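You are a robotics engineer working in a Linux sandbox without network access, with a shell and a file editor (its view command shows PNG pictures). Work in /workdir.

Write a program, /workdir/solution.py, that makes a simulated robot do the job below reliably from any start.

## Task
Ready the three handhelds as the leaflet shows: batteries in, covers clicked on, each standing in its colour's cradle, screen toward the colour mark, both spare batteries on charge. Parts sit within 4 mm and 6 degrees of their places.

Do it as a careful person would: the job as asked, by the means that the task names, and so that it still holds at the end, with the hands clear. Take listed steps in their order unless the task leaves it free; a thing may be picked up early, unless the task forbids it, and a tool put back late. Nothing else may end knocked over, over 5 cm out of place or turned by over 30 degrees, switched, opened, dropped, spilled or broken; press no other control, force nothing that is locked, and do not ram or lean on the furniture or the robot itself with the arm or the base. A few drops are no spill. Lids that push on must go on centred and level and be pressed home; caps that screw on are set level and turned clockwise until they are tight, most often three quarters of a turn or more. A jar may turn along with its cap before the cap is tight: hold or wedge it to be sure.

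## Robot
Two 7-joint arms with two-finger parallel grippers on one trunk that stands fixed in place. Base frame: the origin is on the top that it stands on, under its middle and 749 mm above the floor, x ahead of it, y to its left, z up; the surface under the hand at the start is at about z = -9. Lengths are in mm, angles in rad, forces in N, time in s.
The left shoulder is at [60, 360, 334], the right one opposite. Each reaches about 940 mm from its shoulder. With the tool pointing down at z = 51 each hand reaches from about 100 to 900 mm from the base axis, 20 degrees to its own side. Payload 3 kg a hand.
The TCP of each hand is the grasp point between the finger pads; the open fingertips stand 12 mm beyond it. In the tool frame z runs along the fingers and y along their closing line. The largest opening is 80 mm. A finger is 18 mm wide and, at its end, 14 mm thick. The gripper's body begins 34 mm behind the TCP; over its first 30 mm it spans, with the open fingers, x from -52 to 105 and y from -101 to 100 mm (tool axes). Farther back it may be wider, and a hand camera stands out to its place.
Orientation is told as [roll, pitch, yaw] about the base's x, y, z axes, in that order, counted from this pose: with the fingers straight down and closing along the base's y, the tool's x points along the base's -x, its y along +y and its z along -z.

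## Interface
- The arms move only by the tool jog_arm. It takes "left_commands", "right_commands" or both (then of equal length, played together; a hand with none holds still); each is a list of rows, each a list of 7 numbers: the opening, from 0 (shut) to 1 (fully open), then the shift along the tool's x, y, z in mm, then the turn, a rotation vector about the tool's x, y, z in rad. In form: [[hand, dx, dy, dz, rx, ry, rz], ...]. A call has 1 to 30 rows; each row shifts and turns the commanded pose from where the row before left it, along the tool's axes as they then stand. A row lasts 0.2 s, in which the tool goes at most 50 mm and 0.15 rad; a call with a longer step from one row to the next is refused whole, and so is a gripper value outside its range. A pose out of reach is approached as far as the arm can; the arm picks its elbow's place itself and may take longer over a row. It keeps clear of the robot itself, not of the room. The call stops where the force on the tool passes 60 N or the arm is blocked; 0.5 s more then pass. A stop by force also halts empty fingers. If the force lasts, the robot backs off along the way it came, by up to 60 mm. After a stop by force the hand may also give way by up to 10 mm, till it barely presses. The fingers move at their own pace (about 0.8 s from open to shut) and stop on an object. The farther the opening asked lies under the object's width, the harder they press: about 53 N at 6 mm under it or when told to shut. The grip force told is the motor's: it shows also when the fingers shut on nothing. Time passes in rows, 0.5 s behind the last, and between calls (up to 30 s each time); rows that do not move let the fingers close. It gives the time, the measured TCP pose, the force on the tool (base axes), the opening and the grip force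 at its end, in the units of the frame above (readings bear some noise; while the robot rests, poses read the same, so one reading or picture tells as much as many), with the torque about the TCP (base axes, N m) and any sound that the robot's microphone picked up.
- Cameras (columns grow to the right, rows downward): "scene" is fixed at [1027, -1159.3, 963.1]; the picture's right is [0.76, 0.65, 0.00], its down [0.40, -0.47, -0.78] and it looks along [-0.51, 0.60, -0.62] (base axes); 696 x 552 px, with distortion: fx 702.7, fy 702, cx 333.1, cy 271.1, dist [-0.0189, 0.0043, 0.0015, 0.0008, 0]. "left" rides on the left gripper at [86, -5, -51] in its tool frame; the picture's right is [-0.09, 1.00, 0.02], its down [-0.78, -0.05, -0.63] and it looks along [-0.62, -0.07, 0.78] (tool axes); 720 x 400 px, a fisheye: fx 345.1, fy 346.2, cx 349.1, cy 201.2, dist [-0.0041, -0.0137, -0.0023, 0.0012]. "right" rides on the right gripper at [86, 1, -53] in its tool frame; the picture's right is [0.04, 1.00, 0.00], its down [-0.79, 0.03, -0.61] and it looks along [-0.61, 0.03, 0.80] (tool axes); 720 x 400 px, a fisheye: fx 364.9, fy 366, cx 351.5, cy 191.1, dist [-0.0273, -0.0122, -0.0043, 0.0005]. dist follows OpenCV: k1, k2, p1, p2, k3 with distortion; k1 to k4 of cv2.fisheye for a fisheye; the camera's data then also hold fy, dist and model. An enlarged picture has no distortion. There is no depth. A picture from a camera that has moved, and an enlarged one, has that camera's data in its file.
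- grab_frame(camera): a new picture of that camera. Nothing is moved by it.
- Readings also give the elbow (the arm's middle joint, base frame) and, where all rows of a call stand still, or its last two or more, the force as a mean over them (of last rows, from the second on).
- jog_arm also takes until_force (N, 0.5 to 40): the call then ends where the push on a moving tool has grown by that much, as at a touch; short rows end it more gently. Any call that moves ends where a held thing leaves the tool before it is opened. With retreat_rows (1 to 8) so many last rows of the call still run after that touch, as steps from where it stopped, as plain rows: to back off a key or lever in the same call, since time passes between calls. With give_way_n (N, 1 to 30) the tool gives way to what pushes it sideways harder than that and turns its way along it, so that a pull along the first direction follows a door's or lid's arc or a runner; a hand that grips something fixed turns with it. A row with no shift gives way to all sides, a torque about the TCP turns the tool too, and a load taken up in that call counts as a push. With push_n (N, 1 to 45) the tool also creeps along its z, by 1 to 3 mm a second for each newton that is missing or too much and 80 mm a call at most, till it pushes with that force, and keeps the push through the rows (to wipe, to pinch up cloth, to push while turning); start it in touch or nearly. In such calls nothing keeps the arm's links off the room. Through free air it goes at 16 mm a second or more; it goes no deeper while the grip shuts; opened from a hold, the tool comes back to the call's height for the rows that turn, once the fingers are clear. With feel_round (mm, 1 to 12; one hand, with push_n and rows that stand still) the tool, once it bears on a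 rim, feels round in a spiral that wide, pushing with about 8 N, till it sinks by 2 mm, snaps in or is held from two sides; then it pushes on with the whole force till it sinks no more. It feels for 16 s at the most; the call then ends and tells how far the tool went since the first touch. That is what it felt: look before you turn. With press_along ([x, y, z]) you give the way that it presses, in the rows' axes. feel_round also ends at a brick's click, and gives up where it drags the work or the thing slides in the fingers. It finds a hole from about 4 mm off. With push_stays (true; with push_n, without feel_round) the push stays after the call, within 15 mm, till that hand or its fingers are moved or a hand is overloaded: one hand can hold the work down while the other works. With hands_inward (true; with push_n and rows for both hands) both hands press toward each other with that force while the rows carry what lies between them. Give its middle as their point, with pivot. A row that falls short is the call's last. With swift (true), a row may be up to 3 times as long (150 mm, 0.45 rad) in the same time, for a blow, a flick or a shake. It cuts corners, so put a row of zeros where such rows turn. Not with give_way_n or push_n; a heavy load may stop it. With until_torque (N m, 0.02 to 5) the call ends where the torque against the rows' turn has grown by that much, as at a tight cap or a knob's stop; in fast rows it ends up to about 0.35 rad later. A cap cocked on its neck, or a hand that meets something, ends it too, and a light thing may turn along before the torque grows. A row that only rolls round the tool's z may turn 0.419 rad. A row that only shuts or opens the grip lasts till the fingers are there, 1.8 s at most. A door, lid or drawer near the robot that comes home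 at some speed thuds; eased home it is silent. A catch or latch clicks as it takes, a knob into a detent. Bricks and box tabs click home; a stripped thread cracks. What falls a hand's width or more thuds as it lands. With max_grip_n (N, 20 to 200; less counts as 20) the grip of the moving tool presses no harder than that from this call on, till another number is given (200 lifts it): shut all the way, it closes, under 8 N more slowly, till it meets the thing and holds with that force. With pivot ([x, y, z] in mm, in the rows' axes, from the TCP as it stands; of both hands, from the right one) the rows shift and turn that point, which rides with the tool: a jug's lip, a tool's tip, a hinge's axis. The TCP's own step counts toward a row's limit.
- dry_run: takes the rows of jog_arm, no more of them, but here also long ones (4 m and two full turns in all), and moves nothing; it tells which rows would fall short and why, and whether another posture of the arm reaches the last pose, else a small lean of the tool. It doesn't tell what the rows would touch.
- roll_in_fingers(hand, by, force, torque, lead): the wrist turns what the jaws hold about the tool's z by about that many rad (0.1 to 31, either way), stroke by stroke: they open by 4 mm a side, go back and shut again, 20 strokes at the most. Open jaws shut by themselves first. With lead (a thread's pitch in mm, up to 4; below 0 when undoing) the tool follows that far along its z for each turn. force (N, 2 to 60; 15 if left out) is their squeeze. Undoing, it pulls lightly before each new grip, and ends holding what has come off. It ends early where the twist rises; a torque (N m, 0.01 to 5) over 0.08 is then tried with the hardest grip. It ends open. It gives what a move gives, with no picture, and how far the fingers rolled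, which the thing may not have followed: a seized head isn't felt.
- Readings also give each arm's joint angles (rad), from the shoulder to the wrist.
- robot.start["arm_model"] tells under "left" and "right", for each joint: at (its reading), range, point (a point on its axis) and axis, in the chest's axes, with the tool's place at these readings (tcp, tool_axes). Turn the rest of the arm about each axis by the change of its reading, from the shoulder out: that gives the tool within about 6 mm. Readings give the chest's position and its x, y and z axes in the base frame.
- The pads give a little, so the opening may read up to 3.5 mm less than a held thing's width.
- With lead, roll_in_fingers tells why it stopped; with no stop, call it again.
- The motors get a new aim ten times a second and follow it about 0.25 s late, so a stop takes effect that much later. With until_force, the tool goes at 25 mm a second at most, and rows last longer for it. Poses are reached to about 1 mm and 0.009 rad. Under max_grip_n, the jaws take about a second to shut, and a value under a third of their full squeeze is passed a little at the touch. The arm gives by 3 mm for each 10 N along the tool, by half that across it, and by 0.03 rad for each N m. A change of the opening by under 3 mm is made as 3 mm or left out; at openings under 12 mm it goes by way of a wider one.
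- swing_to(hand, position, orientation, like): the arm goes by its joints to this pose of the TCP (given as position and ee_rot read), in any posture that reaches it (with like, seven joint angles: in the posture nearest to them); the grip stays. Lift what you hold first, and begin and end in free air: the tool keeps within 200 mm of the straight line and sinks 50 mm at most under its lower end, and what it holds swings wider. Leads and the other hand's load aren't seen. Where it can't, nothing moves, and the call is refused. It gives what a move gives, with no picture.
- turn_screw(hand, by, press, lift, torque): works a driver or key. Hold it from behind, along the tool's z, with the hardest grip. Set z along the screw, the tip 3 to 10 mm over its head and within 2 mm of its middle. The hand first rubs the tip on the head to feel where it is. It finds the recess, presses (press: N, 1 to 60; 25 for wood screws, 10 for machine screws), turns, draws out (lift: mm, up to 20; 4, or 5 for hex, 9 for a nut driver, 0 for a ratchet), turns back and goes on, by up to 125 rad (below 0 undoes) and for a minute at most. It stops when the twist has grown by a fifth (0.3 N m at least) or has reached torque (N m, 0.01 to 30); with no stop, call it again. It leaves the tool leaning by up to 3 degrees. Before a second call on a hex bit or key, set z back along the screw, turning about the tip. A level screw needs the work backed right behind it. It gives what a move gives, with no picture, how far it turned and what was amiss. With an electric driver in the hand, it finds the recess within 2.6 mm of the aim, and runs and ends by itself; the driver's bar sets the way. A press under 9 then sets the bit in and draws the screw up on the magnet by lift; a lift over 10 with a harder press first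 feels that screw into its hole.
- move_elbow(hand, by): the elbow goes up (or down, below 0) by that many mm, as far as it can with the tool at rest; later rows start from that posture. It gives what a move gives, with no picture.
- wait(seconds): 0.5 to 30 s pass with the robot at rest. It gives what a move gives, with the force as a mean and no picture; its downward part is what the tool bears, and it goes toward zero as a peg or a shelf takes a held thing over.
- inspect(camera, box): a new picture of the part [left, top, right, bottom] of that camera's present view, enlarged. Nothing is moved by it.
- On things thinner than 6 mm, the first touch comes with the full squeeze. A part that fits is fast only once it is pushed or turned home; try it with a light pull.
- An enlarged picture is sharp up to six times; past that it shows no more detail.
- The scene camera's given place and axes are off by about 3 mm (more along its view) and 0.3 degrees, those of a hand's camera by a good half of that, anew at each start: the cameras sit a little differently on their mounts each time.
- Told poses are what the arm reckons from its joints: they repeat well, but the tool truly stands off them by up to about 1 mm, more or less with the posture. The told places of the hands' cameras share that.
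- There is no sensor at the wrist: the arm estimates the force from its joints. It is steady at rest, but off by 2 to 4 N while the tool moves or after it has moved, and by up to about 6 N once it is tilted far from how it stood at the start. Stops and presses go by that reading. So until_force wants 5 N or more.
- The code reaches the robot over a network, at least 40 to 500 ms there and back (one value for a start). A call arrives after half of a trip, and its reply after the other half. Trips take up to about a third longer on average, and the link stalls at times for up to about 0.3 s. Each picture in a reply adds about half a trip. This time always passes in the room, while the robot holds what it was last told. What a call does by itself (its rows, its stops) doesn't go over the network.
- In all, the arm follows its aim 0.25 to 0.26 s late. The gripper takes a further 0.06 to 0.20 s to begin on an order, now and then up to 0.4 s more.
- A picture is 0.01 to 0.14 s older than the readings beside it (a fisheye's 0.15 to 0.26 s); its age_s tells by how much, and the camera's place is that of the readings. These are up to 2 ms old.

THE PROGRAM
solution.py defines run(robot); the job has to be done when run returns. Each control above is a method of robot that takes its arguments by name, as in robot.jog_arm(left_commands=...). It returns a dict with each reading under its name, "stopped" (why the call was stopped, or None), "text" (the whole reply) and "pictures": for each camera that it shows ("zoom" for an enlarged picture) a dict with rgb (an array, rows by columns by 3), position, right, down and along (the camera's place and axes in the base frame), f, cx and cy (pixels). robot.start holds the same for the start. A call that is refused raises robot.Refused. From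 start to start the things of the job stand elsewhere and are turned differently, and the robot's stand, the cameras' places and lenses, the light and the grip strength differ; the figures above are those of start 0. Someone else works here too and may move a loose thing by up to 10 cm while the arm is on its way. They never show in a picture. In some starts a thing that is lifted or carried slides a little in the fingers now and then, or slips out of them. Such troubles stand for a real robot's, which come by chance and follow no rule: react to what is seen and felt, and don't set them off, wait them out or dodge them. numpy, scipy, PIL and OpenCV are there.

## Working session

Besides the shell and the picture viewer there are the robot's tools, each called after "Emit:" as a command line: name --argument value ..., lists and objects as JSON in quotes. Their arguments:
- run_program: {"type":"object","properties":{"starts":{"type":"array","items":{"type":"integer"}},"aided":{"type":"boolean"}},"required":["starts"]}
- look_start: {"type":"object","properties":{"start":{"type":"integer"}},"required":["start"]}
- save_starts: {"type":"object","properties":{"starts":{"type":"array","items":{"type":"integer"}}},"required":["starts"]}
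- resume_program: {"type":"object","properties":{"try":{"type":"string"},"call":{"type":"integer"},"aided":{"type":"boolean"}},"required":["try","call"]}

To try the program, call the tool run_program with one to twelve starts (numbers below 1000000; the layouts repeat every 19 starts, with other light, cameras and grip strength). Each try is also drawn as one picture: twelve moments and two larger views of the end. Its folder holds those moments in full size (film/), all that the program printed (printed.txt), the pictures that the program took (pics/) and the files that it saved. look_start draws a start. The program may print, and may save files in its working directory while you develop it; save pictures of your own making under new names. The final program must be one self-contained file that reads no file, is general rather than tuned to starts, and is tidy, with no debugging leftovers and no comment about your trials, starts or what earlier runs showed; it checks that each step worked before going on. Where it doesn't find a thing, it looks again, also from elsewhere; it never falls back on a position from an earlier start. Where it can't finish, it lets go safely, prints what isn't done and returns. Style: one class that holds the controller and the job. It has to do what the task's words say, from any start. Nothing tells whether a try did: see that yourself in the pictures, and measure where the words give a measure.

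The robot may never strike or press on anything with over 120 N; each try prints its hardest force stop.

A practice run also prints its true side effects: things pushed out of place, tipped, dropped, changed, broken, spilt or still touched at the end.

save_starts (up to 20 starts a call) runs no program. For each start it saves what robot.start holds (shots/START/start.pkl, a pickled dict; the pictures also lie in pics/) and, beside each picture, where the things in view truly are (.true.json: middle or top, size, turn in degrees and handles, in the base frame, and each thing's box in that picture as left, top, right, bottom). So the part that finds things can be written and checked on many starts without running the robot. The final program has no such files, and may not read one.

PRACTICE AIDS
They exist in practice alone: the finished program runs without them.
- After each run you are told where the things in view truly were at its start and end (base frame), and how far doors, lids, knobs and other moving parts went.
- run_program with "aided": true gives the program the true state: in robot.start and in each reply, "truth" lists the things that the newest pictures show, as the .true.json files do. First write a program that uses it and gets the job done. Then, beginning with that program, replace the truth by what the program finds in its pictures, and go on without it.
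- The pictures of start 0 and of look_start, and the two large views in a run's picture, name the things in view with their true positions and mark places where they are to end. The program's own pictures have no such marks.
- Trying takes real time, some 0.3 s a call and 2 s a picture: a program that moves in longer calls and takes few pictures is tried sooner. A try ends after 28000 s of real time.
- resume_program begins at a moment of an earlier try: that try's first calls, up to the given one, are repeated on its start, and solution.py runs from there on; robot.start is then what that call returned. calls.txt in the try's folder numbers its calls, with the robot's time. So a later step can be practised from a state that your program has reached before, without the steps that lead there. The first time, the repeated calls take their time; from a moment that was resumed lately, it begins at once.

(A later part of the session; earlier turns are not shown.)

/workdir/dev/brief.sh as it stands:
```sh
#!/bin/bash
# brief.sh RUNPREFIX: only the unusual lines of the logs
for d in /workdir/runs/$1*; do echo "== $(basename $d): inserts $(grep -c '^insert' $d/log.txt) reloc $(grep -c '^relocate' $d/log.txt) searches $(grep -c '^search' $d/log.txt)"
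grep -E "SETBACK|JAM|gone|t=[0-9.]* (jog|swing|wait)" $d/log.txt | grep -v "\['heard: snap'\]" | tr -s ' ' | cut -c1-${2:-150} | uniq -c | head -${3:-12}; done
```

```bash
cd /workdir && cat src/i_handle.py
```

```text
    # ------------------------------------------------------------ handling parts

    def lower(self, hand, goal, clear, tip=(0, 0, 0)):
        """Brings the tool down to clear mm over a pose. Returns the aim that puts a point of the tool exactly."""
        stopped = self.glide(hand, raised(goal, clear + 12), raised(goal, clear + 6), rest=1, until_force=12)
        aim = frame((goal - self.tool(hand))[:3, :3] @ tip) @ goal
        if stopped or self.glide(hand, raised(aim, clear), until_force=12):
            self.shunned[hand].append(goal)
            raise Setback(f"the {hand} hand met something")
        log("    lower", (carry(self.tool(hand), tip) - carry(raised(goal, clear), tip)).round(2), (1000 * rotvec(self.tool(hand)[:3, :3] @ goal[:3, :3].T)).round())  # DEV
        return aim

    def rise(self, hand, height=HOVER):
        """Lifts the tool straight up, gently at first, and lets it come to rest."""
        self.glide(hand, *(raised(self.aim[hand], share * height) for share in (0.05, 0.15, 0.35, 1)), rest=3)

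    def check_grip(self, part):
        """Updates the pose of a held part, or notes that it is lost."""
        part.pose = self.tool(part.hand) @ part.in_hand
        if self.reading[part.hand + "_opening"] < part.gripped - 8:
            part.hand, part.found = None, False
            raise Setback(f"the {part.name} isn't in the fingers")

    def reach_down(self, part, hand, grasp):
        """Takes the fingers from over a part down beside it, stopping at a touch."""
        aim = self.lower(hand, part.pose @ grasp, bounds(part)[1][2])
        self.glide(hand, aim, step=3, until_force=10)
        if (self.tool(hand) - part.pose @ grasp)[2, 3] > (2.5 if part.resting else 5):
            self.shunned[hand].append(aim)
            raise Setback(f"the fingers don't get down beside the {part.name}")

    def pick(self, part, hand, grasp):
        """Hovers over a part, measures it anew, grips it and lifts it."""
        log(f"pick {part.name} {hand} t={self.reading['clock']}")  # DEV
        self.go(hand, [raised(part.pose @ grasp, HOVER), part.pose @ grasp], self.obstacles(part))
        self.grip(hand, self.opening_for(part, hand, grasp), rest=2)
        self.confirm(part, hand)
        if not np.isfinite(self.pick_cost(part, hand, grasp, lenient=True)):
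            raise Setback(f"the {part.name} can't be taken as planned")
        self.reach_down(part, hand, grasp)
        part.gripped = self.grip(hand, 0)
        log(f"    grip {part.gripped} of {width_of(part, grasp):.1f}", (inverse(part.pose @ grasp) @ self.tool(hand))[:3, 3].round(2), self.force(hand))  # DEV
        if not -5 < part.gripped - width_of(part, grasp) < 2:
            part.found = False
            raise Setback(f"the fingers missed the {part.name}")
        part.grasp = inverse(part.pose) @ self.tool(hand)
        part.host, part.resting, part.hand, part.in_hand = None, False, hand, inverse(part.grasp)
        self.lift(part)

    def rear_up(self, part):
        """Turns a handheld that is held by its top end up about its foot; lifted level, it might droop."""
        hand, aim = part.hand, self.aim[part.hand]
        foot = frame(carry(part.pose @ lying_frame(part), bounds(part)[0] * (1, 0, 0)))
        balls = self.tool_balls(hand, part.gripped)
        for angle in (0.85, 0.6):
            path = [raised(foot, 3 * share) @ frame(rotation=spin(-share * angle * aim[:3, 1])) @ inverse(foot) @ aim
                    for share in (0.1, 0.3, 0.55, 0.8, 1)]
            if np.isfinite(self.reach_cost(hand, path[1:] + [raised(path[-1], HOVER)], balls, self.obstacles(part), 5)):
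                log(f"    rear {angle}")  # DEV
                self.glide(hand, *path, step=10)
                return

    def lift(self, part):
        """Takes a part that has just been gripped clear of the table."""
        if part.grasp[0, 3] > 55 and part.grasp[0, 2] < -0.6:
            self.rear_up(part)
        for _ in range(3):
            self.check_grip(part)
            self.rise(part.hand)
            self.check_grip(part)
            if part.kind == "handheld":
                self.measure_load(part)
            if points_of(part, part.pose)[:, 2].min() > self.table + 30:
                return

    def release(self, part):
        """Opens the fingers a little and takes them clear of a part."""
        hand, part.hand = part.hand, None
        part.pose = self.tool(hand) @ part.in_hand
        self.grip(hand, self.reading[hand + "_opening"] + 7)
        self.rise(hand)

    def lay_down(self, part, pose):
        """Sets a held part down on the table at a pose, and lets go."""
        hand = part.hand
        goal = pose @ landing_grasp(part, pose)
        sag = self.table - points_of(part, goal @ part.in_hand)[:, 2].min()
        self.go(hand, [raised(goal, HOVER + sag), goal], self.obstacles())
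        self.call("wait", seconds=0.6)
        self.check_grip(part)
        seen = self.measure_load(part)
        goal = pose @ landing_grasp(part, pose)
        swivel = gap(goal @ part.in_hand, pose)[1]
        if not self.glide(hand, raised(goal, 6), until_force=25 if swivel > 0.1 else 10):
            self.glide(hand, raised(goal, -1.5), step=1, until_force=8)
        self.check_grip(part)
        if abs(part.pose - pose)[2, 3] > 5:
            seen = self.measure_load(part)
        height = (part.pose - pose)[2, 3]
        if seen and points_of(part, part.pose)[:, 2].min() > self.table + 8:
            self.shunned[hand].append(goal)
            raise Setback(f"something lies under the {part.name}")
        self.release(part)
        part.pose, part.resting = pose, np.abs(pose[2, :3]).max() > 0.999
        part.found = seen and abs(height) < 4 and part.resting

    def shove(self, part, hand, contact, opening, shift):
        """Shifts a part over the table: between the fingers if they come down open, else before them."""
        log(f"shove {part.name} {hand} {opening} {middle_of(part).round()} by {shift.round()} t={self.reading['clock']}")  # DEV
        self.go(hand, shove_path(part, contact, shift), self.obstacles(part))
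        self.grip(hand, FULL_OPENING, rest=2)
        self.confirm(part, hand)
        self.grip(hand, opening)
        self.reach_down(part, hand, contact)
        self.grip(hand, 0)
        part.pose, part.found = frame(shift) @ part.pose, False
        self.glide(hand, frame(shift) @ self.aim[hand], until_force=12)
        self.grip(hand, opening)
        self.glide(hand, frame(-2 * unit(shift)) @ self.aim[hand])
        self.rise(hand)
        self.grip(hand, FULL_OPENING)

    def align(self, part, host, seat):
        """Looks at a held part and at its host in one picture. Returns the tool pose that seats it."""
        hand, goal = part.hand, host.pose @ seat @ inverse(part.in_hand)
        if part.kind == "handheld":  # the dock is out of the camera's sight unless the hand nods
            balls = self.tool_balls(hand, self.reading[hand + "_opening"], part)
            for nod, height in itertools.product((0.55, 0.45, 0.35), (45, 70)):
                sight = raised(goal, height) @ frame(rotation=turn(1, nod))
                if np.isfinite(self.reach_cost(hand, [sight], balls, self.obstacles(), 10)):
                    self.glide(hand, raised(goal, HOVER) @ frame(rotation=turn(1, nod / 2)), sight)
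                    log(f"    nod {nod} {height}")  # DEV
                    break
        self.call("wait", seconds=0.8)
        self.check_grip(part)
        around = points_of(part, host.pose @ seat)
        view = self.view(hand, np.vstack([points_of(part, part.pose), 2.5 * around - 1.5 * around.mean(0)]))
        if not self.measure_load(part, view):
            self.relocate([part])
            raise Setback(f"the {part.name} has shifted in the fingers")
        if host is self.dock:
            self.measure(host, view, FIXED)
        elif not self.measure(host, view):
            host.found = False
            raise Setback(f"the {host.name} doesn't lie as expected")
        if not np.isfinite(self.put_cost(part, hand, inverse(part.in_hand), host, seat, lenient=True)):
            raise Setback(f"the {part.name} can't go in as it is held")
        return host.pose @ seat @ inverse(part.in_hand)

    def enter(self, part, host, seat, depth):
        """Lowers a held part into its seat, whose rim is depth mm above home, till it meets resistance."""
        hand, goal = part.hand, host.pose @ seat @ inverse(part.in_hand)
        self.go(hand, [raised(goal, HOVER), goal], self.obstacles(host))
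        for offset in ((0, 0), (0, 0), (1.3, 0), (-1.3, 0), (0, 1.3), (0, -1.3), (2.8, 0), (-2.8, 0)):
            goal = frame(host.pose[:3, :2] @ offset) @ self.align(part, host, seat)
            points = points_of(part, goal @ part.in_hand)
            tip = carry(inverse(goal), points[points[:, 2] < points[:, 2].min() + 2].mean(0))
            self.glide(hand, raised(goal, depth + 26))
            aim = self.lower(hand, goal, depth + 3, tip)
            self.glide(hand, raised(aim, -2), step=2, until_force=9)
            log("    in", (carry(self.tool(hand), tip) - carry(goal, tip)).round(2), self.force(hand))  # DEV
            self.check_grip(part)
            if (part.pose - host.pose @ seat)[2, 3] > 0.8 * depth:
                self.measure_load(part)
            if (part.pose - host.pose @ seat)[2, 3] < 0.8 * depth:
                return
            log("JAM")  # DEV
            self.glide(hand, raised(aim, HOVER))
        self.relocate([part])
        raise Setback(f"the {part.name} catches on the rim")

    def press(self, hand, force):
        """Pushes straight down until something snaps or the force is reached, and eases off."""
        begin, touch, idle = self.aim[hand], self.tool(hand), min(self.force(hand)[2], 3)
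        while not self.snapped and (begin - self.aim[hand])[2, 3] < 36:
            missing = force - np.linalg.norm(self.force(hand) - (0, 0, idle))
            sideways = 0.7 * (touch - self.tool(hand))[:2, 3]  # the arm gives across the push, too
            step = *sideways, -min(missing / 4.5, 5 if missing > 30 else 3)
            if missing < 4 or self.glide(hand, frame(step) @ self.aim[hand], step=1.5, rest=1):
                break
        log("    press", (self.tool(hand) - begin)[:3, 3].round(1), self.force(hand), self.snapped)  # DEV
        eased = raised(begin, (self.tool(hand) - begin)[2, 3])
        for target in ((self.aim[hand] + eased) / 2, eased):
            self.glide(hand, target, step=5)

    def press_on_top(self, hand, part, home, force):
        """Presses on a part with the shut fingers. Returns whether it was felt, and a cover heard, to go home."""
        hover, opening = self.aim[hand], self.opening[hand]
        touch = touch_on(part, hover[:3, :3])
        self.grip(hand, 0)
        self.glide(hand, raised(touch, 25))
        aim = self.lower(hand, touch, 5)
        touched = self.glide(hand, raised(aim, -14), step=2, until_force=9)
        if touched:
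            self.press(hand, force)
        proud = (self.tool(hand) - touch_on(altered(part, pose=home), hover[:3, :3]))[2, 3]
        log(f"    on top {proud:.1f}")  # DEV
        self.glide(hand, raised(self.aim[hand], 20), hover)
        self.grip(hand, opening, rest=2)
        return touched and abs(proud) < 2.5 and (self.snapped or part.kind != "cover")

    def is_home(self, hand, part, host, seat, felt):
        """Whether a new picture shows a part fully in its seat. Where it can't be made out, what was felt decides."""
        around = points_of(part, host.pose @ seat)
        view = self.view(hand, 2.5 * around - 1.5 * around.mean(0))
        if host is self.dock:
            seen = fit(part, [view], IN_SEAT, (5, 3, 1.5, 0.8), [hull_of(host, 1)])
        else:
            height = seat[2, 3] / host.scale
            whole = altered(host, attached=host.attached + shape_of(part.kind, z=height))
            host.found = self.measure(whole, view, ignored=(host, part))
            host.pose = whole.pose
            model = altered(part, pose=host.pose @ frame(seat[:3, 3]),
                            attached=shape_of(host.kind, host.colour, z=-height))
            guesses = [model] if self.snapped else [model, altered(model, pose=raised(model.pose, 5))]
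            seen = max((fit(guess, [view], IN_SEAT, (3, 1.5, 0.8)) for guess in guesses), key=lambda seen: seen.support)
        error = middle_of(altered(part, pose=seen.pose)) - around.mean(0)
        log(f"  home {error.round(2)} tilt {1000 * np.linalg.norm(seen.pose[2, :3] - (host.pose @ seat)[2, :3]):.0f} sup {seen.support:.2f} cov {seen.coverage:.2f} [{dump(part, seen, view, IN_SEAT, [])}]")  # DEV
        if seen.support < 0.6:
            return felt
        part.pose = seen.pose
        return error[2] < 2 and np.linalg.norm(error) < 4

    def insert(self, part, host, seat, depth):
        """Sets a held part gently into its seat, lets go, and secures it there."""
        log(f"insert {part.name} t={self.reading['clock']}")  # DEV
        hand, self.snapped = part.hand, False
        self.enter(part, host, seat, depth)
        self.press(hand, 12)  # in a hard push the pads might slide off the part's sides
        proud = (self.tool(hand) @ part.in_hand - host.pose @ seat)[2, 3]
        if host is not self.dock and proud < -7:
            host.found = False
            raise Setback(f"the {host.name} is no longer under the {part.name}")
        self.release(part)
        self.secure(hand, part, host, seat, abs(proud) < 2.5)

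    def secure(self, hand, part, host, seat, felt):
        """Presses a part in a handheld home. Checks any part in its seat, and presses harder if it isn't home."""
        part.host = host
        if host is not self.dock:
            felt = self.snapped or self.press_on_top(hand, part, host.pose @ seat, 48)
        if not (self.is_home(hand, part, host, seat, felt) and (felt or host is self.dock)):
            felt = host.found and self.press_on_top(hand, part, host.pose @ seat, 55)
            if not (felt or self.is_home(hand, part, host, seat, self.snapped)):
                raise Setback(f"the {part.name} isn't home")
        part.done = True
        if host is not self.dock:
            boxes = shape_of(part.kind, z=seat[2, 3] / host.scale)
            host.shape, host.attached = (host.shape + boxes, []) if part.kind == "battery" else (host.shape, boxes)
            self.parts = [other for other in self.parts if other is not part]

    def recover(self):
        """After a setback: notes a lost part, takes a low hand clear, and looks at what lies around it."""
        for hand in SIDE:
            with suppress(Setback):
                if self.held(hand):
                    self.check_grip(self.held(hand))
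            with suppress(Setback):
                if not self.held(hand) and self.opening[hand] == 0:
                    self.grip(hand, self.reading[hand + "_opening"] + 12)
                balls = self.tool_balls(hand, self.reading[hand + "_opening"], self.held(hand))
                room = clearance(carry(self.tool(hand), balls[:, :3]), balls[:, 3], self.obstacles()[:1] + self.hulls())
                if room < 35:
                    self.rise(hand)
                if room < 150:
                    middle = np.array((*self.tool(hand)[:2, 3], self.table))
                    self.review(self.view("scene", circle(middle, 260)), middle)
                    self.review(self.view(hand), middle)
```

```bash
cd /workdir && cat src/j_job.py; dev/build.sh; python3 -c "import ast;ast.parse(open('solution.py').read())"
```

```text
    # ------------------------------------------------------------ the job

    def list_steps(self):
        """Lists the parts, and the steps in their order.

        A step is a list of orders. An order names a seat in a host, and the parts that may fill it.
        """
        scale = self.dock.scale
        handhelds = [new_thing("handheld", colour, scale) for colour in BODY_COLOURS]
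        batteries = [new_thing("battery", scale=scale) for _ in range(5)]
        covers = [new_thing("cover", scale=scale) for _ in range(3)]
        self.parts = handhelds + batteries + covers
        upright, half_turn = turn(1, -np.pi / 2) @ turn(0, np.pi), frame(rotation=turn(2, np.pi))

        def order(name, parts, host, seats, depth):
            grasps = upright_grasps(parts[0]) if host is self.dock else level_grasps()
            return SimpleNamespace(name=name, parts=parts, grasps=grasps, host=host, seats=seats, depth=depth * scale)

        def lying(height):
            return frame((0, 0, height * scale))

        def standing(part, y, turned=np.eye(4)):
            foot, thickness = bounds(part)[0][0], part.shape[0][6] * scale
            return frame(np.array((0, y, DOCK_SEAT)) * scale) @ turned @ frame((-thickness / 2, 0, -foot), upright)

        self.steps = [
            [order(f"the {host.name}'s battery", batteries, host, [lying(BATTERY_SEAT)], 10) for host in handhelds],
            [order(f"the {host.name}'s cover", covers, host, [lying(COVER_SEAT), lying(COVER_SEAT) @ half_turn], 8)
             for host in handhelds],
            [order(f"the {part.name} in its cradle", [part], self.dock,
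                   [standing(part, self.dock.cradles[part.colour])], 27) for part in handhelds],
            [order("a spare battery on charge", batteries, self.dock,
                   [standing(batteries[0], y), standing(batteries[0], y, half_turn)], 27) for y in SLOTS]]

    def turning_order(self, part):
        """An order to stand an upside-down part on the table.

        A cover is to lean, so that it comes down right side up. Anything else has to stand where a hand gets behind it.
        """
        def can_go_on(pose):
            costs = (self.pick_cost(altered(part, pose=pose), hand, upright_grasps(part)[0]) for hand in SIDE)
            return part.kind == "cover" or min(costs) < 3

        standing = grounded(part, turn(1, (0.17 if part.kind == "cover" else 0) - np.pi / 2))
        seats = list(itertools.islice(filter(can_go_on, (place @ standing for place in self.free_spots(part))), 80))
        if not seats:
            raise Setback(f"there is no room to turn the {part.name} over")
        return SimpleNamespace(name="turning over", parts=[part], grasps=lying_frame(part) @ upright_grasps(part),
                               host=altered(new_thing("tabletop", pose=frame()), found=True), seats=seats)

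    def advance(self, step):
        """Fills one order of a step, or moves a part so that one can be filled."""
        self.find_missing()
        import pickle; pickle.dump(({k: v for k, v in vars(self).items() if k not in ("robot", "lenses", "reading")}, {k: v for k, v in self.reading.items() if k != "pictures"}), open(f"state{int(self.reading['clock']):04d}.pkl", "wb"))  # DEV
        load = self.held(*SIDE)
        if self.fallen_parts():
            if load or not self.press_in_fallen(step):
                self.make_room([], self.fallen_parts())
            return
        overturned = [part for part in ([load] if load else self.loose_parts()) if is_upside_down(part)]
        orders = [self.turning_order(overturned[0])] if overturned else [order for order in step if order.host.found]
        plan = self.choose(orders)
        if not plan:
            self.make_room(orders)
            return
        order, seat, part, hand, grasp = plan
        if not part.hand:
            self.pick(part, hand, grasp)
        if overturned:
            self.lay_down(part, seat)
        else:
            self.insert(part, order.host, seat, order.depth)
            self.tick_off(step, order, part, seat)

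    def press_in_fallen(self, step):
        """Presses home a part that has fallen squarely into a seat of this step. Returns whether there was one."""
        for part, order in itertools.product(self.fallen_parts(), step):
            seats = [seat for seat in order.seats if order.host.found and among(part, order.parts)
                     and lies_over(part.pose, order.host.pose @ seat)]
            ways = self.ways_into(altered(order, seats=seats)) if seats else []
            if ways:
                _, hand, grasp, seat = min(ways, key=lambda way: way[0])
                goal = order.host.pose @ seat @ grasp
                self.go(hand, [raised(goal, HOVER), goal], self.obstacles(part, order.host))
                self.grip(hand, FULL_OPENING, rest=2)
                self.snapped = False
                self.secure(hand, part, order.host, seat, False)
                self.tick_off(step, order, part, seat)
                return True
        return False

    def tick_off(self, step, order, part, seat):
        """Strikes a filled order from its step."""
        step[:] = [other for other in step if other is not order]
        self.self_gap = SELF_GAP
        if order.host is self.dock:
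            self.docked.append((step, order, part, seat))

    def do_steps(self):
        for step in self.steps:
            for _ in range(8 * len(step)):
                if step:
                    self.persist(self.advance, step)
            if step:
                raise Setback("moving the parts about doesn't help")

    def check_dock(self):
        """Looks at the dock and reopens the orders whose parts no longer stand true. Returns whether all do."""
        hand = self.look_at(carry(self.dock.pose, (0, -70, 80)), 290, yaws=(0,), tilts=(0.4, 0.2, 0))
        self.measure(self.dock, self.view(hand, points_of(self.dock, self.dock.pose)), FIXED)
        for step, order, part, seat in self.docked:
            view = self.view(hand, points_of(part, part.pose))
            seen = fit(part, [view], LEANING, (10, 6, 3, 1.5, 0.8), self.hulls(part) + [hull_of(self.dock, 1)])
            lean = np.linalg.norm(carry(seen.pose - self.dock.pose @ seat, bounds(part)[1] * (1, 0, 0.5))[:2])
            log(f"final {part.name} {lean:.1f} sup {seen.support:.2f} cov {seen.coverage:.2f} [{dump(part, seen, view, LEANING, [])}]")  # DEV
            askew = seen.support > 0.7 and part.kind == "handheld" and lean > 6
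            if seen.coverage > 0.2 and (askew or seen.support < 0.3):
                part.pose, part.done, part.found = seen.pose, False, askew
                step.append(order)
        self.docked = [entry for entry in self.docked if entry[2].done]
        return not any(self.steps)

    def persist(self, action, *arguments):
        """Does something, trying again after each setback, but keeping away from where setbacks recur."""
        places = []
        for _ in range(8):
            try:
                return action(*arguments)
            except Setback as setback:
                log("SETBACK", setback)  # DEV
                for hand, aim in self.aim.items():
                    if sum(gap(aim, place)[0] < 10 for place in places) > 1:
                        self.shunned[hand].append(aim)
                reason, places = str(setback), [*places, *self.aim.values()]
                self.recover()
        raise Setback(reason)

    def withdraw(self):
        """Sets down what a hand still holds, and takes both arms out of the way."""
        for hand in SIDE:
            with suppress(Setback):
                if self.held(hand):
                    self.relocate([self.held(hand)])
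            with suppress(Setback):
                if self.held(hand):
                    self.glide(hand, raised(self.aim[hand], self.table - self.aim[hand][2, 3]), until_force=8)
                    self.release(self.held(hand))
        for hand in SIDE:
            with suppress(Setback):
                self.park(hand)

    def run(self):
        try:
            self.persist(self.get_bearings)
            self.list_steps()
            self.do_steps()
            for _ in range(2):
                if self.persist(self.check_dock):
                    break
                self.do_steps()
        except Setback as setback:
            left = [order.name for step in self.steps for order in step] or ["the whole job"]
            print(f"Stopped, as {setback}. Not done: {', '.join(left)}.")
        self.withdraw()


def run(robot):
    HandheldJob(robot).run()
```

Emit:
run_program --starts '[143,138,78,97,147,148,149,150,151,152,153,154]'

```text
start 143: the program ran to its end; ended at 975 s after 571 calls; force stops 0; side effects: none; picture: runs/038_start143/film.png
truly, at the start (base frame, mm): red handheld middle [290.0, -175.0, 5.0], turned 91.0 degrees; battery middle [309.0, -491.0, -2.0], turned 1.0 degrees; yellow handheld middle [285.0, -370.0, 5.0], turned 82.0 degrees; battery middle [380.0, -687.0, -2.0], turned -18.0 degrees; blue handheld middle [203.0, -269.0, 5.0], turned 100.0 degrees; battery middle [270.0, 47.0, -2.0], turned -139.0 degrees; battery middle [97.0, -44.0, -2.0], turned 0.0 degrees; battery middle [208.0, -458.0, -2.0], turned 99.0 degrees; battery cover middle [420.0, -630.0, -1.0], turned 64.0 degrees; battery cover middle [439.0, 11.0, -1.0], turned 140.0 degrees; battery cover middle [184.0, -565.0, -1.0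], turned 132.0 degrees; leaflet middle [659.0, -320.0, 130.0], turned -100.0 degrees
truly, at the end (base frame, mm): red handheld middle [417.0, -123.0, 77.0], turned 89.0 degrees; yellow handheld middle [415.0, -208.0, 77.0], turned 89.0 degrees; blue handheld middle [413.0, -295.0, 77.0], turned 89.0 degrees; battery middle [406.0, -424.0, 30.0], turned 89.0 degrees; battery middle [408.0, -367.0, 30.0], turned 89.0 degrees; battery cover middle [422.0, -209.0, 67.0], turned 89.0 degrees; battery cover middle [424.0, -123.0, 67.0], turned 89.0 degrees; battery cover middle [420.0, -295.0, 67.0], turned 89.0 degrees

start 138: the program ran to its end; ended at 802 s after 484 calls; force stops 0; side effects: none; picture: runs/038_start138/film.png
truly, at the start (base frame, mm): red handheld middle [128.0, 23.0, 8.0], turned -12.0 degrees; battery middle [262.0, -308.0, 0.0], turned 77.0 degrees; yellow handheld middle [265.0, 8.0, 8.0], turned 130.0 degrees; battery middle [456.0, -416.0, 0.0], turned 154.0 degrees; blue handheld middle [296.0, -176.0, 8.0], turned -100.0 degrees; battery middle [294.0, 207.0, 0.0], turned -27.0 degrees; battery middle [511.0, -286.0, 0.0], turned -47.0 degrees; battery middle [313.0, -472.0, 0.0], turned 78.0 degrees; battery cover middle [357.0, -402.0, 1.0], turned -14.0 degrees; battery cover middle [298.0, 315.0, 1.0], turned 37.0 degrees; battery cover middle [420.0, 293.0, 1.0], turned -57.0 degrees; leaflet middle [644.0, 99.0, 137.0], turned -93.0 degrees
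truly, at the end (base frame, mm): red handheld middle [444.0, 112.0, 81.0], turned 88.0 degrees; battery middle [433.0, -136.0, 33.0], turned -92.0 degrees; yellow handheld middle [441.0, 25.0, 81.0], turned 88.0 degrees; blue handheld middle [438.0, -62.0, 81.0], turned 88.0 degrees; battery middle [430.0, -195.0, 33.0], turned -92.0 degrees; battery cover middle [445.0, -62.0, 70.0], turned 88.0 degrees

start 78: the program ran to its end; ended at 933 s after 499 calls; force stops 0; side effects: none; picture: runs/038_start78/film.png
truly, at the start (base frame, mm): red handheld middle [218.0, -123.0, 11.0], turned 83.0 degrees; battery middle [237.0, -614.0, 3.0], turned -142.0 degrees; yellow handheld middle [296.0, -333.0, 11.0], turned -6.0 degrees; battery middle [147.0, -510.0, 3.0], turned -123.0 degrees; blue handheld middle [197.0, -46.0, 11.0], turned -97.0 degrees; battery middle [236.0, -494.0, 3.0], turned -117.0 degrees; battery middle [296.0, 302.0, 3.0], turned -140.0 degrees; battery middle [142.0, -226.0, 3.0], turned 30.0 degrees; battery cover middle [326.0, 111.0, 4.0], turned 50.0 degrees; battery cover middle [458.0, -496.0, 4.0], turned 167.0 degrees; battery cover middle [142.0, 99.0, 4.0], turned 58.0 degrees; leaflet middle [605.0, -30.0, 131.0], turned -96.0 degrees
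truly, at the end (base frame, mm): red handheld middle [415.0, -4.0, 88.0], turned 87.0 degrees; yellow handheld middle [410.0, -95.0, 88.0], turned 87.0 degrees; battery middle [399.0, -263.0, 37.0], turned -93.0 degrees; blue handheld middle [405.0, -186.0, 88.0], turned 87.0 degrees; battery middle [396.0, -324.0, 37.0], turned -93.0 degrees

start 97: the program ran to its end; ended at 890 s after 513 calls; force stops 0; side effects: none; picture: runs/038_start97/film.png
truly, at the start (base frame, mm): red handheld middle [218.0, -123.0, 11.0], turned 83.0 degrees; battery middle [237.0, -614.0, 3.0], turned -142.0 degrees; yellow handheld middle [296.0, -333.0, 11.0], turned -6.0 degrees; battery middle [147.0, -510.0, 3.0], turned -123.0 degrees; blue handheld middle [197.0, -46.0, 11.0], turned -97.0 degrees; battery middle [236.0, -494.0, 3.0], turned -117.0 degrees; battery middle [296.0, 302.0, 3.0], turned -140.0 degrees; battery middle [142.0, -226.0, 3.0], turned 30.0 degrees; battery cover middle [326.0, 111.0, 4.0], turned 50.0 degrees; battery cover middle [458.0, -496.0, 4.0], turned 167.0 degrees; battery cover middle [142.0, 99.0, 4.0], turned 58.0 degrees; leaflet middle [605.0, -30.0, 131.0], turned -96.0 degrees
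truly, at the end (base frame, mm): red handheld middle [415.0, -4.0, 88.0], turned 87.0 degrees; yellow handheld middle [410.0, -96.0, 88.0], turned 87.0 degrees; battery middle [395.0, -324.0, 37.0], turned 87.0 degrees; blue handheld middle [405.0, -186.0, 88.0], turned 87.0 degrees; battery middle [399.0, -262.0, 37.0], turned -92.0 degrees

start 147: the program ran to its end; ended at 899 s after 531 calls; force stops 0; side effects: none; picture: runs/038_start147/film.png
truly, at the start (base frame, mm): red handheld middle [248.0, 383.0, 12.0], turned 99.0 degrees; battery middle [199.0, 490.0, 4.0], turned 119.0 degrees; yellow handheld middle [54.0, 143.0, 12.0], turned 121.0 degrees; battery middle [248.0, 83.0, 4.0], turned -42.0 degrees; blue handheld middle [244.0, 298.0, 12.0], turned -75.0 degrees; battery middle [106.0, -35.0, 4.0], turned -66.0 degrees; battery middle [212.0, -135.0, 4.0], turned 168.0 degrees; battery middle [286.0, -44.0, 4.0], turned -158.0 degrees; battery cover middle [397.0, -99.0, 5.0], turned -40.0 degrees; battery cover middle [364.0, 643.0, 5.0], turned 124.0 degrees; battery cover middle [79.0, 564.0, 5.0], turned 34.0 degrees; leaflet middle [559.0, 310.0, 141.0], turned -90.0 degrees
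truly, at the end (base frame, mm): red handheld middle [387.0, 449.0, 93.0], turned 90.0 degrees; battery middle [386.0, 113.0, 40.0], turned -90.0 degrees; yellow handheld middle [388.0, 353.0, 93.0], turned 90.0 degrees; blue handheld middle [388.0, 257.0, 93.0], turned 90.0 degrees; battery middle [386.0, 177.0, 40.0], turned -90.0 degrees; battery cover middle [395.0, 353.0, 80.0], turned -90.0 degrees; battery cover middle [395.0, 449.0, 80.0], turned 90.0 degrees; battery cover middle [395.0, 257.0, 80.0], turned 90.0 degrees

start 148: the program ran to its end; ended at 848 s after 506 calls; force stops 0; side effects: none; picture: runs/038_start148/film.png
truly, at the start (base frame, mm): red handheld middle [248.0, 15.0, 5.0], turned -104.0 degrees; battery middle [350.0, 391.0, -3.0], turned -150.0 degrees; yellow handheld middle [247.0, 258.0, 5.0], turned -85.0 degrees; battery middle [348.0, -223.0, -3.0], turned -32.0 degrees; blue handheld middle [182.0, 125.0, 5.0], turned -84.0 degrees; battery middle [200.0, -115.0, -3.0], turned 128.0 degrees; battery middle [476.0, -207.0, -3.0], turned 149.0 degrees; battery cover middle [310.0, 120.0, -2.0], turned -162.0 degrees; battery cover middle [236.0, 418.0, -2.0], turned -7.0 degrees; battery cover middle [353.0, -101.0, -2.0], turned -179.0 degrees; leaflet middle [682.0, 250.0, 119.0], turned -84.0 degrees
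truly, at the end (base frame, mm): red handheld middle [419.0, 293.0, 82.0], turned 90.0 degrees; battery middle [416.0, 35.0, 32.0], turned 90.0 degrees; yellow handheld middle [419.0, 202.0, 82.0], turned 90.0 degrees; blue handheld middle [419.0, 110.0, 82.0], turned 90.0 degrees; battery middle [416.0, -26.0, 32.0], turned 90.0 degrees; battery cover middle [426.0, 111.0, 70.0], turned -90.0 degrees; battery cover middle [427.0, 202.0, 70.0], turned -90.0 degrees

start 149: the program ran to its end; ended at 932 s after 496 calls; force stops 0; side effects: none; picture: runs/038_start149/film.png
truly, at the start (base frame, mm): red handheld middle [143.0, 217.0, 13.0], turned -89.0 degrees; battery middle [108.0, -187.0, 5.0], turned -163.0 degrees; yellow handheld middle [214.0, 83.0, 13.0], turned 67.0 degrees; battery middle [287.0, -135.0, 5.0], turned -47.0 degrees; blue handheld middle [135.0, -41.0, 13.0], turned 99.0 degrees; battery middle [-14.0, -216.0, 5.0], turned -4.0 degrees; battery middle [464.0, -234.0, 5.0], turned -9.0 degrees; battery middle [366.0, -212.0, 5.0], turned -121.0 degrees; battery cover middle [394.0, 298.0, 6.0], turned -117.0 degrees; battery cover middle [254.0, 294.0, 6.0], turned 55.0 degrees; battery cover middle [321.0, 465.0, 6.0], turned -171.0 degrees; leaflet middle [611.0, 66.0, 131.0], turned -89.0 degrees
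truly, at the end (base frame, mm): red handheld middle [410.0, 201.0, 86.0], turned 83.0 degrees; battery middle [370.0, -100.0, 38.0], turned 83.0 degrees; yellow handheld middle [399.0, 114.0, 86.0], turned 83.0 degrees; blue handheld middle [389.0, 29.0, 86.0], turned 83.0 degrees; battery middle [377.0, -43.0, 38.0], turned 83.0 degrees; battery cover middle [396.0, 28.0, 75.0], turned 83.0 degrees

start 150: the program ran to its end; ended at 1016 s after 561 calls; force stops 0; side effects: none; picture: runs/038_start150/film.png
truly, at the start (base frame, mm): red handheld middle [290.0, 54.0, 6.0], turned -98.0 degrees; battery middle [392.0, 326.0, -2.0], turned -146.0 degrees; yellow handheld middle [209.0, -139.0, 6.0], turned -157.0 degrees; battery middle [275.0, -307.0, -2.0], turned -75.0 degrees; blue handheld middle [267.0, 176.0, 6.0], turned -119.0 degrees; battery middle [495.0, -204.0, -2.0], turned 13.0 degrees; battery middle [128.0, 33.0, -2.0], turned 36.0 degrees; battery middle [183.0, -332.0, -2.0], turned 54.0 degrees; battery cover middle [0.0, 180.0, -1.0], turned 111.0 degrees; battery cover middle [200.0, 501.0, -1.0], turned 99.0 degrees; battery cover middle [458.0, -287.0, -1.0], turned 84.0 degrees; leaflet middle [614.0, 90.0, 128.0], turned -96.0 degrees
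truly, at the end (base frame, mm): red handheld middle [406.0, 210.0, 83.0], turned 94.0 degrees; yellow handheld middle [412.0, 120.0, 83.0], turned 94.0 degrees; blue handheld middle [418.0, 29.0, 83.0], turned 94.0 degrees; battery middle [424.0, -108.0, 33.0], turned -87.0 degrees; battery middle [420.0, -48.0, 33.0], turned -86.0 degrees; battery cover middle [425.0, 29.0, 71.0], turned 94.0 degrees

start 151: the program ran to its end; ended at 1142 s after 592 calls; force stops 1, the hardest at 60 N; side effects: none; picture: runs/038_start151/film.png
truly, at the start (base frame, mm): red handheld middle [244.0, 321.0, 11.0], turned 142.0 degrees; battery middle [152.0, 646.0, 3.0], turned 88.0 degrees; yellow handheld middle [256.0, 85.0, 11.0], turned 114.0 degrees; battery middle [97.0, 47.0, 3.0], turned 107.0 degrees; blue handheld middle [283.0, 210.0, 11.0], turned -77.0 degrees; battery middle [231.0, -189.0, 3.0], turned 138.0 degrees; battery middle [107.0, 244.0, 3.0], turned 167.0 degrees; battery middle [301.0, -98.0, 3.0], turned -151.0 degrees; battery cover middle [386.0, -198.0, 4.0], turned -76.0 degrees; battery cover middle [244.0, 520.0, 4.0], turned -62.0 degrees; battery cover middle [88.0, -195.0, 4.0], turned 145.0 degrees; leaflet middle [586.0, 239.0, 120.0], turned -92.0 degrees
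truly, at the end (base frame, mm): red handheld middle [391.0, 353.0, 83.0], turned 96.0 degrees; yellow handheld middle [399.0, 267.0, 83.0], turned 96.0 degrees; battery middle [412.0, 109.0, 36.0], turned -84.0 degrees; blue handheld middle [407.0, 181.0, 83.0], turned 96.0 degrees; battery middle [417.0, 51.0, 36.0], turned -84.0 degrees; battery cover middle [413.0, 182.0, 72.0], turned -84.0 degrees

start 152: the program ran to its end; ended at 830 s after 485 calls; force stops 0; side effects: none; picture: runs/038_start152/film.png
truly, at the start (base frame, mm): red handheld middle [411.0, -348.0, 6.0], turned -58.0 degrees; battery middle [388.0, -506.0, -2.0], turned 132.0 degrees; yellow handheld middle [236.0, -224.0, 6.0], turned -26.0 degrees; battery middle [640.0, -433.0, -2.0], turned -71.0 degrees; blue handheld middle [268.0, -464.0, 6.0], turned -114.0 degrees; battery middle [596.0, -549.0, -2.0], turned 39.0 degrees; battery middle [123.0, 83.0, -2.0], turned 132.0 degrees; battery middle [485.0, -533.0, -2.0], turned -34.0 degrees; battery cover middle [493.0, -624.0, -2.0], turned 21.0 degrees; battery cover middle [209.0, -92.0, -2.0], turned -60.0 degrees; battery cover middle [130.0, -210.0, -2.0], turned 148.0 degrees; leaflet middle [544.0, 58.0, 129.0], turned -34.0 degrees
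truly, at the end (base frame, mm): red handheld middle [354.0, -74.0, 83.0], turned 130.0 degrees; battery middle [518.0, -274.0, 32.0], turned 131.0 degrees; yellow handheld middle [413.0, -144.0, 83.0], turned 130.0 degrees; blue handheld middle [472.0, -214.0, 83.0], turned 130.0 degrees; battery middle [558.0, -321.0, 32.0], turned 130.0 degrees; battery cover middle [478.0, -209.0, 71.0], turned -50.0 degrees; battery cover middle [418.0, -139.0, 71.0], turned 130.0 degrees; battery cover middle [359.0, -70.0, 71.0], turned -50.0 degrees

start 153: the program ran to its end; ended at 1078 s after 538 calls; force stops 0; side effects: none; picture: runs/038_start153/film.png
truly, at the start (base frame, mm): red handheld middle [301.0, -186.0, 8.0], turned 89.0 degrees; battery middle [255.0, -102.0, -1.0], turned 44.0 degrees; yellow handheld middle [280.0, 11.0, 8.0], turned -74.0 degrees; battery middle [325.0, -399.0, -1.0], turned 36.0 degrees; blue handheld middle [248.0, -274.0, 8.0], turned 83.0 degrees; battery middle [437.0, -641.0, -1.0], turned 16.0 degrees; battery middle [454.0, -522.0, -1.0], turned 26.0 degrees; battery middle [403.0, 219.0, -1.0], turned 124.0 degrees; battery cover middle [132.0, 219.0, 0.0], turned 101.0 degrees; battery cover middle [112.0, 70.0, 0.0], turned 59.0 degrees; battery cover middle [362.0, -522.0, 0.0], turned -166.0 degrees; leaflet middle [629.0, -261.0, 125.0], turned -79.0 degrees
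truly, at the end (base frame, mm): red handheld middle [421.0, 7.0, 89.0], turned 92.0 degrees; yellow handheld middle [425.0, -90.0, 89.0], turned 93.0 degrees; battery middle [433.0, -330.0, 36.0], turned -87.0 degrees; blue handheld middle [429.0, -185.0, 89.0], turned 93.0 degrees; battery middle [431.0, -266.0, 36.0], turned -87.0 degrees; battery cover middle [437.0, -185.0, 76.0], turned 93.0 degrees; battery cover middle [428.0, 7.0, 76.0], turned -88.0 degrees; battery cover middle [433.0, -89.0, 76.0], turned 93.0 degrees

start 154: the program ran to its end; ended at 831 s after 449 calls; force stops 0; side effects: none; picture: runs/038_start154/film.png
truly, at the start (base frame, mm): red handheld middle [218.0, -123.0, 11.0], turned 83.0 degrees; battery middle [237.0, -614.0, 3.0], turned -142.0 degrees; yellow handheld middle [296.0, -333.0, 11.0], turned -6.0 degrees; battery middle [147.0, -510.0, 3.0], turned -123.0 degrees; blue handheld middle [197.0, -46.0, 11.0], turned -97.0 degrees; battery middle [236.0, -494.0, 3.0], turned -117.0 degrees; battery middle [296.0, 302.0, 3.0], turned -140.0 degrees; battery middle [142.0, -226.0, 3.0], turned 30.0 degrees; battery cover middle [326.0, 111.0, 4.0], turned 50.0 degrees; battery cover middle [458.0, -496.0, 4.0], turned 167.0 degrees; battery cover middle [142.0, 99.0, 4.0], turned 58.0 degrees; leaflet middle [605.0, -30.0, 131.0], turned -96.0 degrees
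truly, at the end (base frame, mm): red handheld middle [415.0, -4.0, 88.0], turned 87.0 degrees; yellow handheld middle [410.0, -96.0, 88.0], turned 87.0 degrees; battery middle [395.0, -324.0, 37.0], turned 87.0 degrees; blue handheld middle [405.0, -186.0, 88.0], turned 87.0 degrees; battery middle [399.0, -263.0, 37.0], turned -93.0 degrees; battery cover middle [417.0, -96.0, 76.0], turned -93.0 degrees; battery cover middle [412.0, -187.0, 76.0], turned -93.0 degrees
```

```bash
cd /workdir; cp -r src /tmp/src_038; dev/brief.sh 038 160 14; for d in runs/038_*; do echo $d $(grep "on top" $d/log.txt | awk '{print $3}' | tr '\n' ' '); done
```

```text
== 038_start138: inserts 11 reloc 4 searches 3
== 038_start143: inserts 11 reloc 7 searches 5
      1 SETBACK the fingers don't get down beside the blue handheld
      1  gone blue handheld sup 0.00 cov 0.90
      3 JAM
== 038_start147: inserts 11 reloc 5 searches 7
      1 SETBACK the battery or a part near it has been moved
== 038_start148: inserts 11 reloc 6 searches 6
      1 SETBACK the cover or a part near it has been moved
== 038_start149: inserts 11 reloc 5 searches 5
      1 SETBACK the right arm finds no clear way
== 038_start150: inserts 11 reloc 5 searches 8
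      1 SETBACK the fingers missed the cover
== 038_start151: inserts 11 reloc 6 searches 31
      1  t=393.1 jog_arm ['stopped in row 5 (left hand): the force on the tool passed its limit at 60 N (the readings are from after the stop); the commanded pose is no
== 038_start152: inserts 11 reloc 4 searches 8
      1 SETBACK the battery or a part near it has been moved
      1  t=425.9 jog_arm ['stopped in row 8 (left hand): the held thing left the tool; the commanded pose is now the measured one']
      1 SETBACK the cover isn't in the fingers
== 038_start153: inserts 11 reloc 5 searches 11
== 038_start154: inserts 11 reloc 4 searches 5
== 038_start78: inserts 13 reloc 6 searches 5
      1 SETBACK the cover can't go in as it is held
      1 SETBACK the right arm can't reach
== 038_start97: inserts 11 reloc 4 searches 12
      1 SETBACK the fingers missed the cover
      1  t=702.5 jog_arm ['stopped in row 6 (right hand): the held thing left the tool; the commanded pose is now the measured one']
      1 SETBACK the battery isn't in the fingers
      1 SETBACK the right arm finds no clear way
runs/038_start138 1.3 -0.0 0.9 0.8 0.7 0.5
runs/038_start143 0.9 0.6 0.5 0.9 0.3 0.7
runs/038_start147 0.3 0.6 0.6 1.2 1.2 0.8
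runs/038_start148 0.0 0.1 0.8 1.0 0.9
runs/038_start149 0.1 0.2 0.1 -0.2 0.1
runs/038_start150 0.6 1.2 1.6 0.2 0.2 1.1
runs/038_start151 0.1 -0.2 0.3 0.4 0.6 -0.2
runs/038_start152 0.1 0.4 0.1 1.1 1.1
runs/038_start153 0.3 0.8 0.4 2.0
runs/038_start154 -0.2 0.3 -0.2
runs/038_start78 0.4 0.5 1.1
runs/038_start97 -0.0 0.2 1.2 0.5
```

```bash
cd /workdir && grep -n -B14 -A10 "passed its limit" runs/038_start151/log.txt | cut -c1-190; echo; grep -E "^insert|press|on top|home| in \[" runs/038_start153/log.txt | cut -c1-150 | head -44
```

```text
91-  see red handheld d [-0.59  0.64 -0.11] r [-1.  1. -4.] sup 0.91 cov 0.61 [12]
92-  see red handheld d [-0.16  0.33 -0.29] r [-0.  1.  1.] sup 0.91 cov 0.61 [13]
93-choose cost 3.14 ("the red handheld's battery", 'left', array([152., 647.,   3.]))
94-pick battery left t=343.2
95-  see battery d [-0.87  1.29  0.18] r [0. 0. 1.] sup 1.00 cov 1.00 [14]
96-    lower [-0.16  0.33  0.2 ] [-3. -2. -0.]
97-    grip 33.7 of 34.2 [-0.55 -0.36  0.24] [-1.7  0.   1.9]
98-insert battery t=364.5
99-  see battery d [-0.18  0.57  0.04] r [ 0. -2.  0.] sup 0.93 cov 0.67 [15]
100-  see red handheld d [-1.18  0.32  0.12] r [ 0.  0. -0.] sup 1.00 cov 0.70 [16]
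101-    lower [-0.02  0.45 -0.23] [-1.  6.  0.]
102-    in [0.83 0.19 0.08] [-2.9 -0.6  7. ]
103-    press [1.  0.4 2.1] [ 0.6 -1.9 11.1] False
104-    lower [ 0.55 -0.25  0.03] [2. 2. 0.]
105:    t=393.1 jog_arm ['stopped in row 5 (left hand): the force on the tool passed its limit at 60 N (the readings are from after the stop); the commanded pose is now the measured one']
106-    press [ 0.7 -0.4 -0. ] [-2.5 -0.9  2.6] False
107-    on top 0.3
108-  see red handheld d [-0.01 -3.48 -0.32] r [ 0.  0. -3.] sup 0.99 cov 0.97 [17]
109-  home [1.09 2.91 0.57] tilt 3 sup 0.98 cov 1.00 [18]
110-choose cost 2.32 ("the yellow handheld's cover", 'right', array([ 387., -197.,    4.]))
111-pick cover right t=399.0
112-  see cover d [-2.25 -0.43  0.66] r [ 0.  0. -4.] sup 1.00 cov 1.00 [19]
113-    lower [ 0.53 -0.22  0.45] [-1. -3.  2.]
114-    grip 47.3 of 47.6 [-0.17  0.39  0.02] [ 1.   0.9 -0.4]
115-insert cover t=424.9

insert battery t=85.6
    in [ 0.3  -0.49  7.23] [ 0.8 -0.6 -1.9]
    press [ 0.2 -0.6 -0.1] [-0.1  1.4  7.6] False
    press [ 0.5 -1.6 -6.9] [ 0.2  1.5 45.5] False
    on top 0.3
  home [-0.2  -0.7   1.02] tilt 5 sup 0.99 cov 1.00 [5]
insert battery t=157.9
    in [-0.17  0.11  6.9 ] [-1.2  1.3 -1.5]
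    press [ 0.   0.3 -0.2] [-2.4 -0.8  7.1] False
    press [ 1.1  0.8 -6.1] [ 3.2  0.3 45.8] False
    on top 0.8
  home [0.67 1.36 1.03] tilt 11 sup 0.98 cov 1.00 [10]
insert battery t=302.5
    in [ 0.64 -0.56  6.65] [-0.2 -0.1  0.5]
    press [ 0.3 -1.1 -0.8] [-1.8  1.8  9.1] False
    press [ 0.3 -1.2 -5.2] [-0.1  4.7 44.7] False
    on top 0.4
  home [-0.2  -1.22  0.74] tilt 1 sup 0.99 cov 1.00 [18]
insert cover t=380.3
    in [-0.01 -0.11  0.35] [0.1 0.6 5.2]
    press [ 0.1 -0.   0.9] [-0.3 -1.8 10.7] True
  home [-0.18  0.06 -1.08] tilt 2 sup 1.00 cov 1.00 [23]
insert cover t=465.3
    in [-0.24 -0.12  1.88] [ 0.3 -0.7  1.6]
    press [ 0.1 -0.5 -0.3] [-1.2  1.9  9.4] False
    press [ 0.4 -0.3 -0. ] [-1.  -0.9 -0.7] True
    on top 2.0
  home [ 0.54 -0.09  0.56] tilt 6 sup 1.00 cov 1.00 [30]
insert cover t=565.0
    in [ 0.04 -0.44  1.68] [0.1 0.6 6.5]
    press [ 0.  -0.6  2.6] [0.  1.9 9.3] True
  home [ 0.45 -0.05  0.83] tilt 6 sup 0.98 cov 1.00 [37]
insert yellow handheld t=683.6
    in [-1.24  0.11 -0.35] [-1.3 -0.1  0.3]
    press [-0.6 -0.1 -0. ] [-1.7 -0.9 10.4] False
  home [ 0.36 -0.31 -0.02] tilt 16 sup 0.99 cov 0.74 [45]
insert red handheld t=801.2
    in [-1.03  0.17 -0.06] [-1.2 -0.6  5.8]
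    press [ 0.1 -0.1  1.7] [-1.9 -2.8 13.6] False
  home [-1.   -0.22 -0.22] tilt 4 sup 0.99 cov 0.74 [53]
insert blue handheld t=920.9
    in [-1.71 -0.67 -0.8 ] [-0.9 -1.2  5.1]
    press [-0.1 -0.3  1.2] [-2.4 -3.7 10.3] False
  home [-0.56 -0.59 -0.33] tilt 3 sup 1.00 cov 0.74 [62]
```

```bash
cd /workdir && grep -E "^insert|press|on top|home| in \[" runs/038_start78/log.txt | cut -c1-150 | head -40; grep -c . runs/038_start151/log.txt; grep -n "search" runs/038_start151/log.txt | cut -c1-120 | head -40
```

```text
insert battery t=71.8
    in [0.74 0.24 6.58] [-0.3 -2.1  1. ]
    press [ 0.4  0.6 -0.2] [ 0.1 -1.1  9.1] False
    press [ 0.5  1.1 -6. ] [ 1.2 -5.5 47.6] False
    on top 0.4
  home [1.25 0.91 0.79] tilt 4 sup 0.99 cov 1.00 [5]
insert battery t=133.7
    in [0.37 0.66 5.74] [-0.5  0.1 -2.9]
    press [ 0.6  0.7 -0.1] [-1.7 -0.4  7.3] False
    press [ 0.8  0.  -5. ] [-1.5 -1.1 44.3] False
    on top 0.5
  home [0.63 1.26 0.26] tilt 1 sup 1.00 cov 1.00 [10]
insert battery t=196.8
    in [ 0.09 -0.19  3.56] [-1.3  1.2  0. ]
    press [ 0.1 -0.3 -0.2] [-1.   1.2 12.4] False
    press [-0.   0.1 -2.4] [-2.9  7.5 46.6] False
    on top 1.1
  home [-0.4   0.98  0.67] tilt 3 sup 0.99 cov 1.00 [15]
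insert cover t=255.5
    in [ 0.62 -0.52 -0.  ] [-0.8  0.   6.7]
    press [ 0.6 -0.5  2. ] [-0.8  0.   6.7] True
  home [-0.51  0.1   0.26] tilt 5 sup 0.90 cov 1.00 [20]
insert cover t=293.1
    in [0.61 0.32 0.25] [-1.2 -0.1 -0.8]
    press [ 0.6  0.3 -0. ] [-1.2 -0.1 -0.8] True
  home [ 0.85 -0.65  0.65] tilt 7 sup 1.00 cov 1.00 [25]
insert cover t=327.1
insert cover t=375.5
insert cover t=424.4
    in [ 0.67 -0.91  0.99] [ 0.7 -0.5  6.1]
    press [ 0.7 -0.8  1.8] [ 0.1  1.  10. ] True
  home [-2.38  1.04  0.07] tilt 4 sup 0.98 cov 1.00 [36]
insert red handheld t=530.0
    in [ 0.38  0.62 -0.47] [ 1.3 -2.4  5.9]
    press [ 1.  -0.5  1.4] [-0.6 -2.8 11.5] False
  home [ 0.4   0.88 -0.08] tilt 5 sup 0.99 cov 0.75 [44]
insert blue handheld t=640.2
    in [ 0.82 -0.15 -0.37] [-2.5  1.4  2.3]
    press [ 1.6 -0.1  1.6] [-3.6  0.5 14.4] False
  home [ 0.05 -0.2  -0.32] tilt 6 sup 1.00 cov 0.75 [52]
274
7:search scene [263. 193.  -2.]
17:search hand [263. 193.  -2.]
18:search scene [ 298. -166.   -2.]
22:search hand [ 298. -166.   -2.]
24:search scene [227. 551.  -2.]
25:search hand [227. 551.  -2.]
26:search scene [ 122. -414.   -2.]
27:search hand [ 122. -414.   -2.]
28:search scene [ 331. -394.   -2.]
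29:search hand [ 331. -394.   -2.]
30:search scene [ 540. -373.   -2.]
31:search hand [ 540. -373.   -2.]
32:search scene [  98. -175.   -2.]
33:search hand [  98. -175.   -2.]
34:search scene [ 307. -155.   -2.]
35:search hand [ 307. -155.   -2.]
36:search scene [ 516. -134.   -2.]
37:search hand [ 516. -134.   -2.]
38:search scene [74. 63. -2.]
39:search hand [74. 63. -2.]
40:search scene [283.  84.  -2.]
41:search hand [283.  84.  -2.]
42:search scene [492. 105.  -2.]
43:search hand [492. 105.  -2.]
44:search scene [ 51. 302.  -2.]
45:search scene [260. 323.  -2.]
46:search hand [260. 323.  -2.]
47:search scene [469. 344.  -2.]
48:search hand [469. 344.  -2.]
49:search scene [ 27. 541.  -2.]
50:search hand [ 27. 541.  -2.]
```

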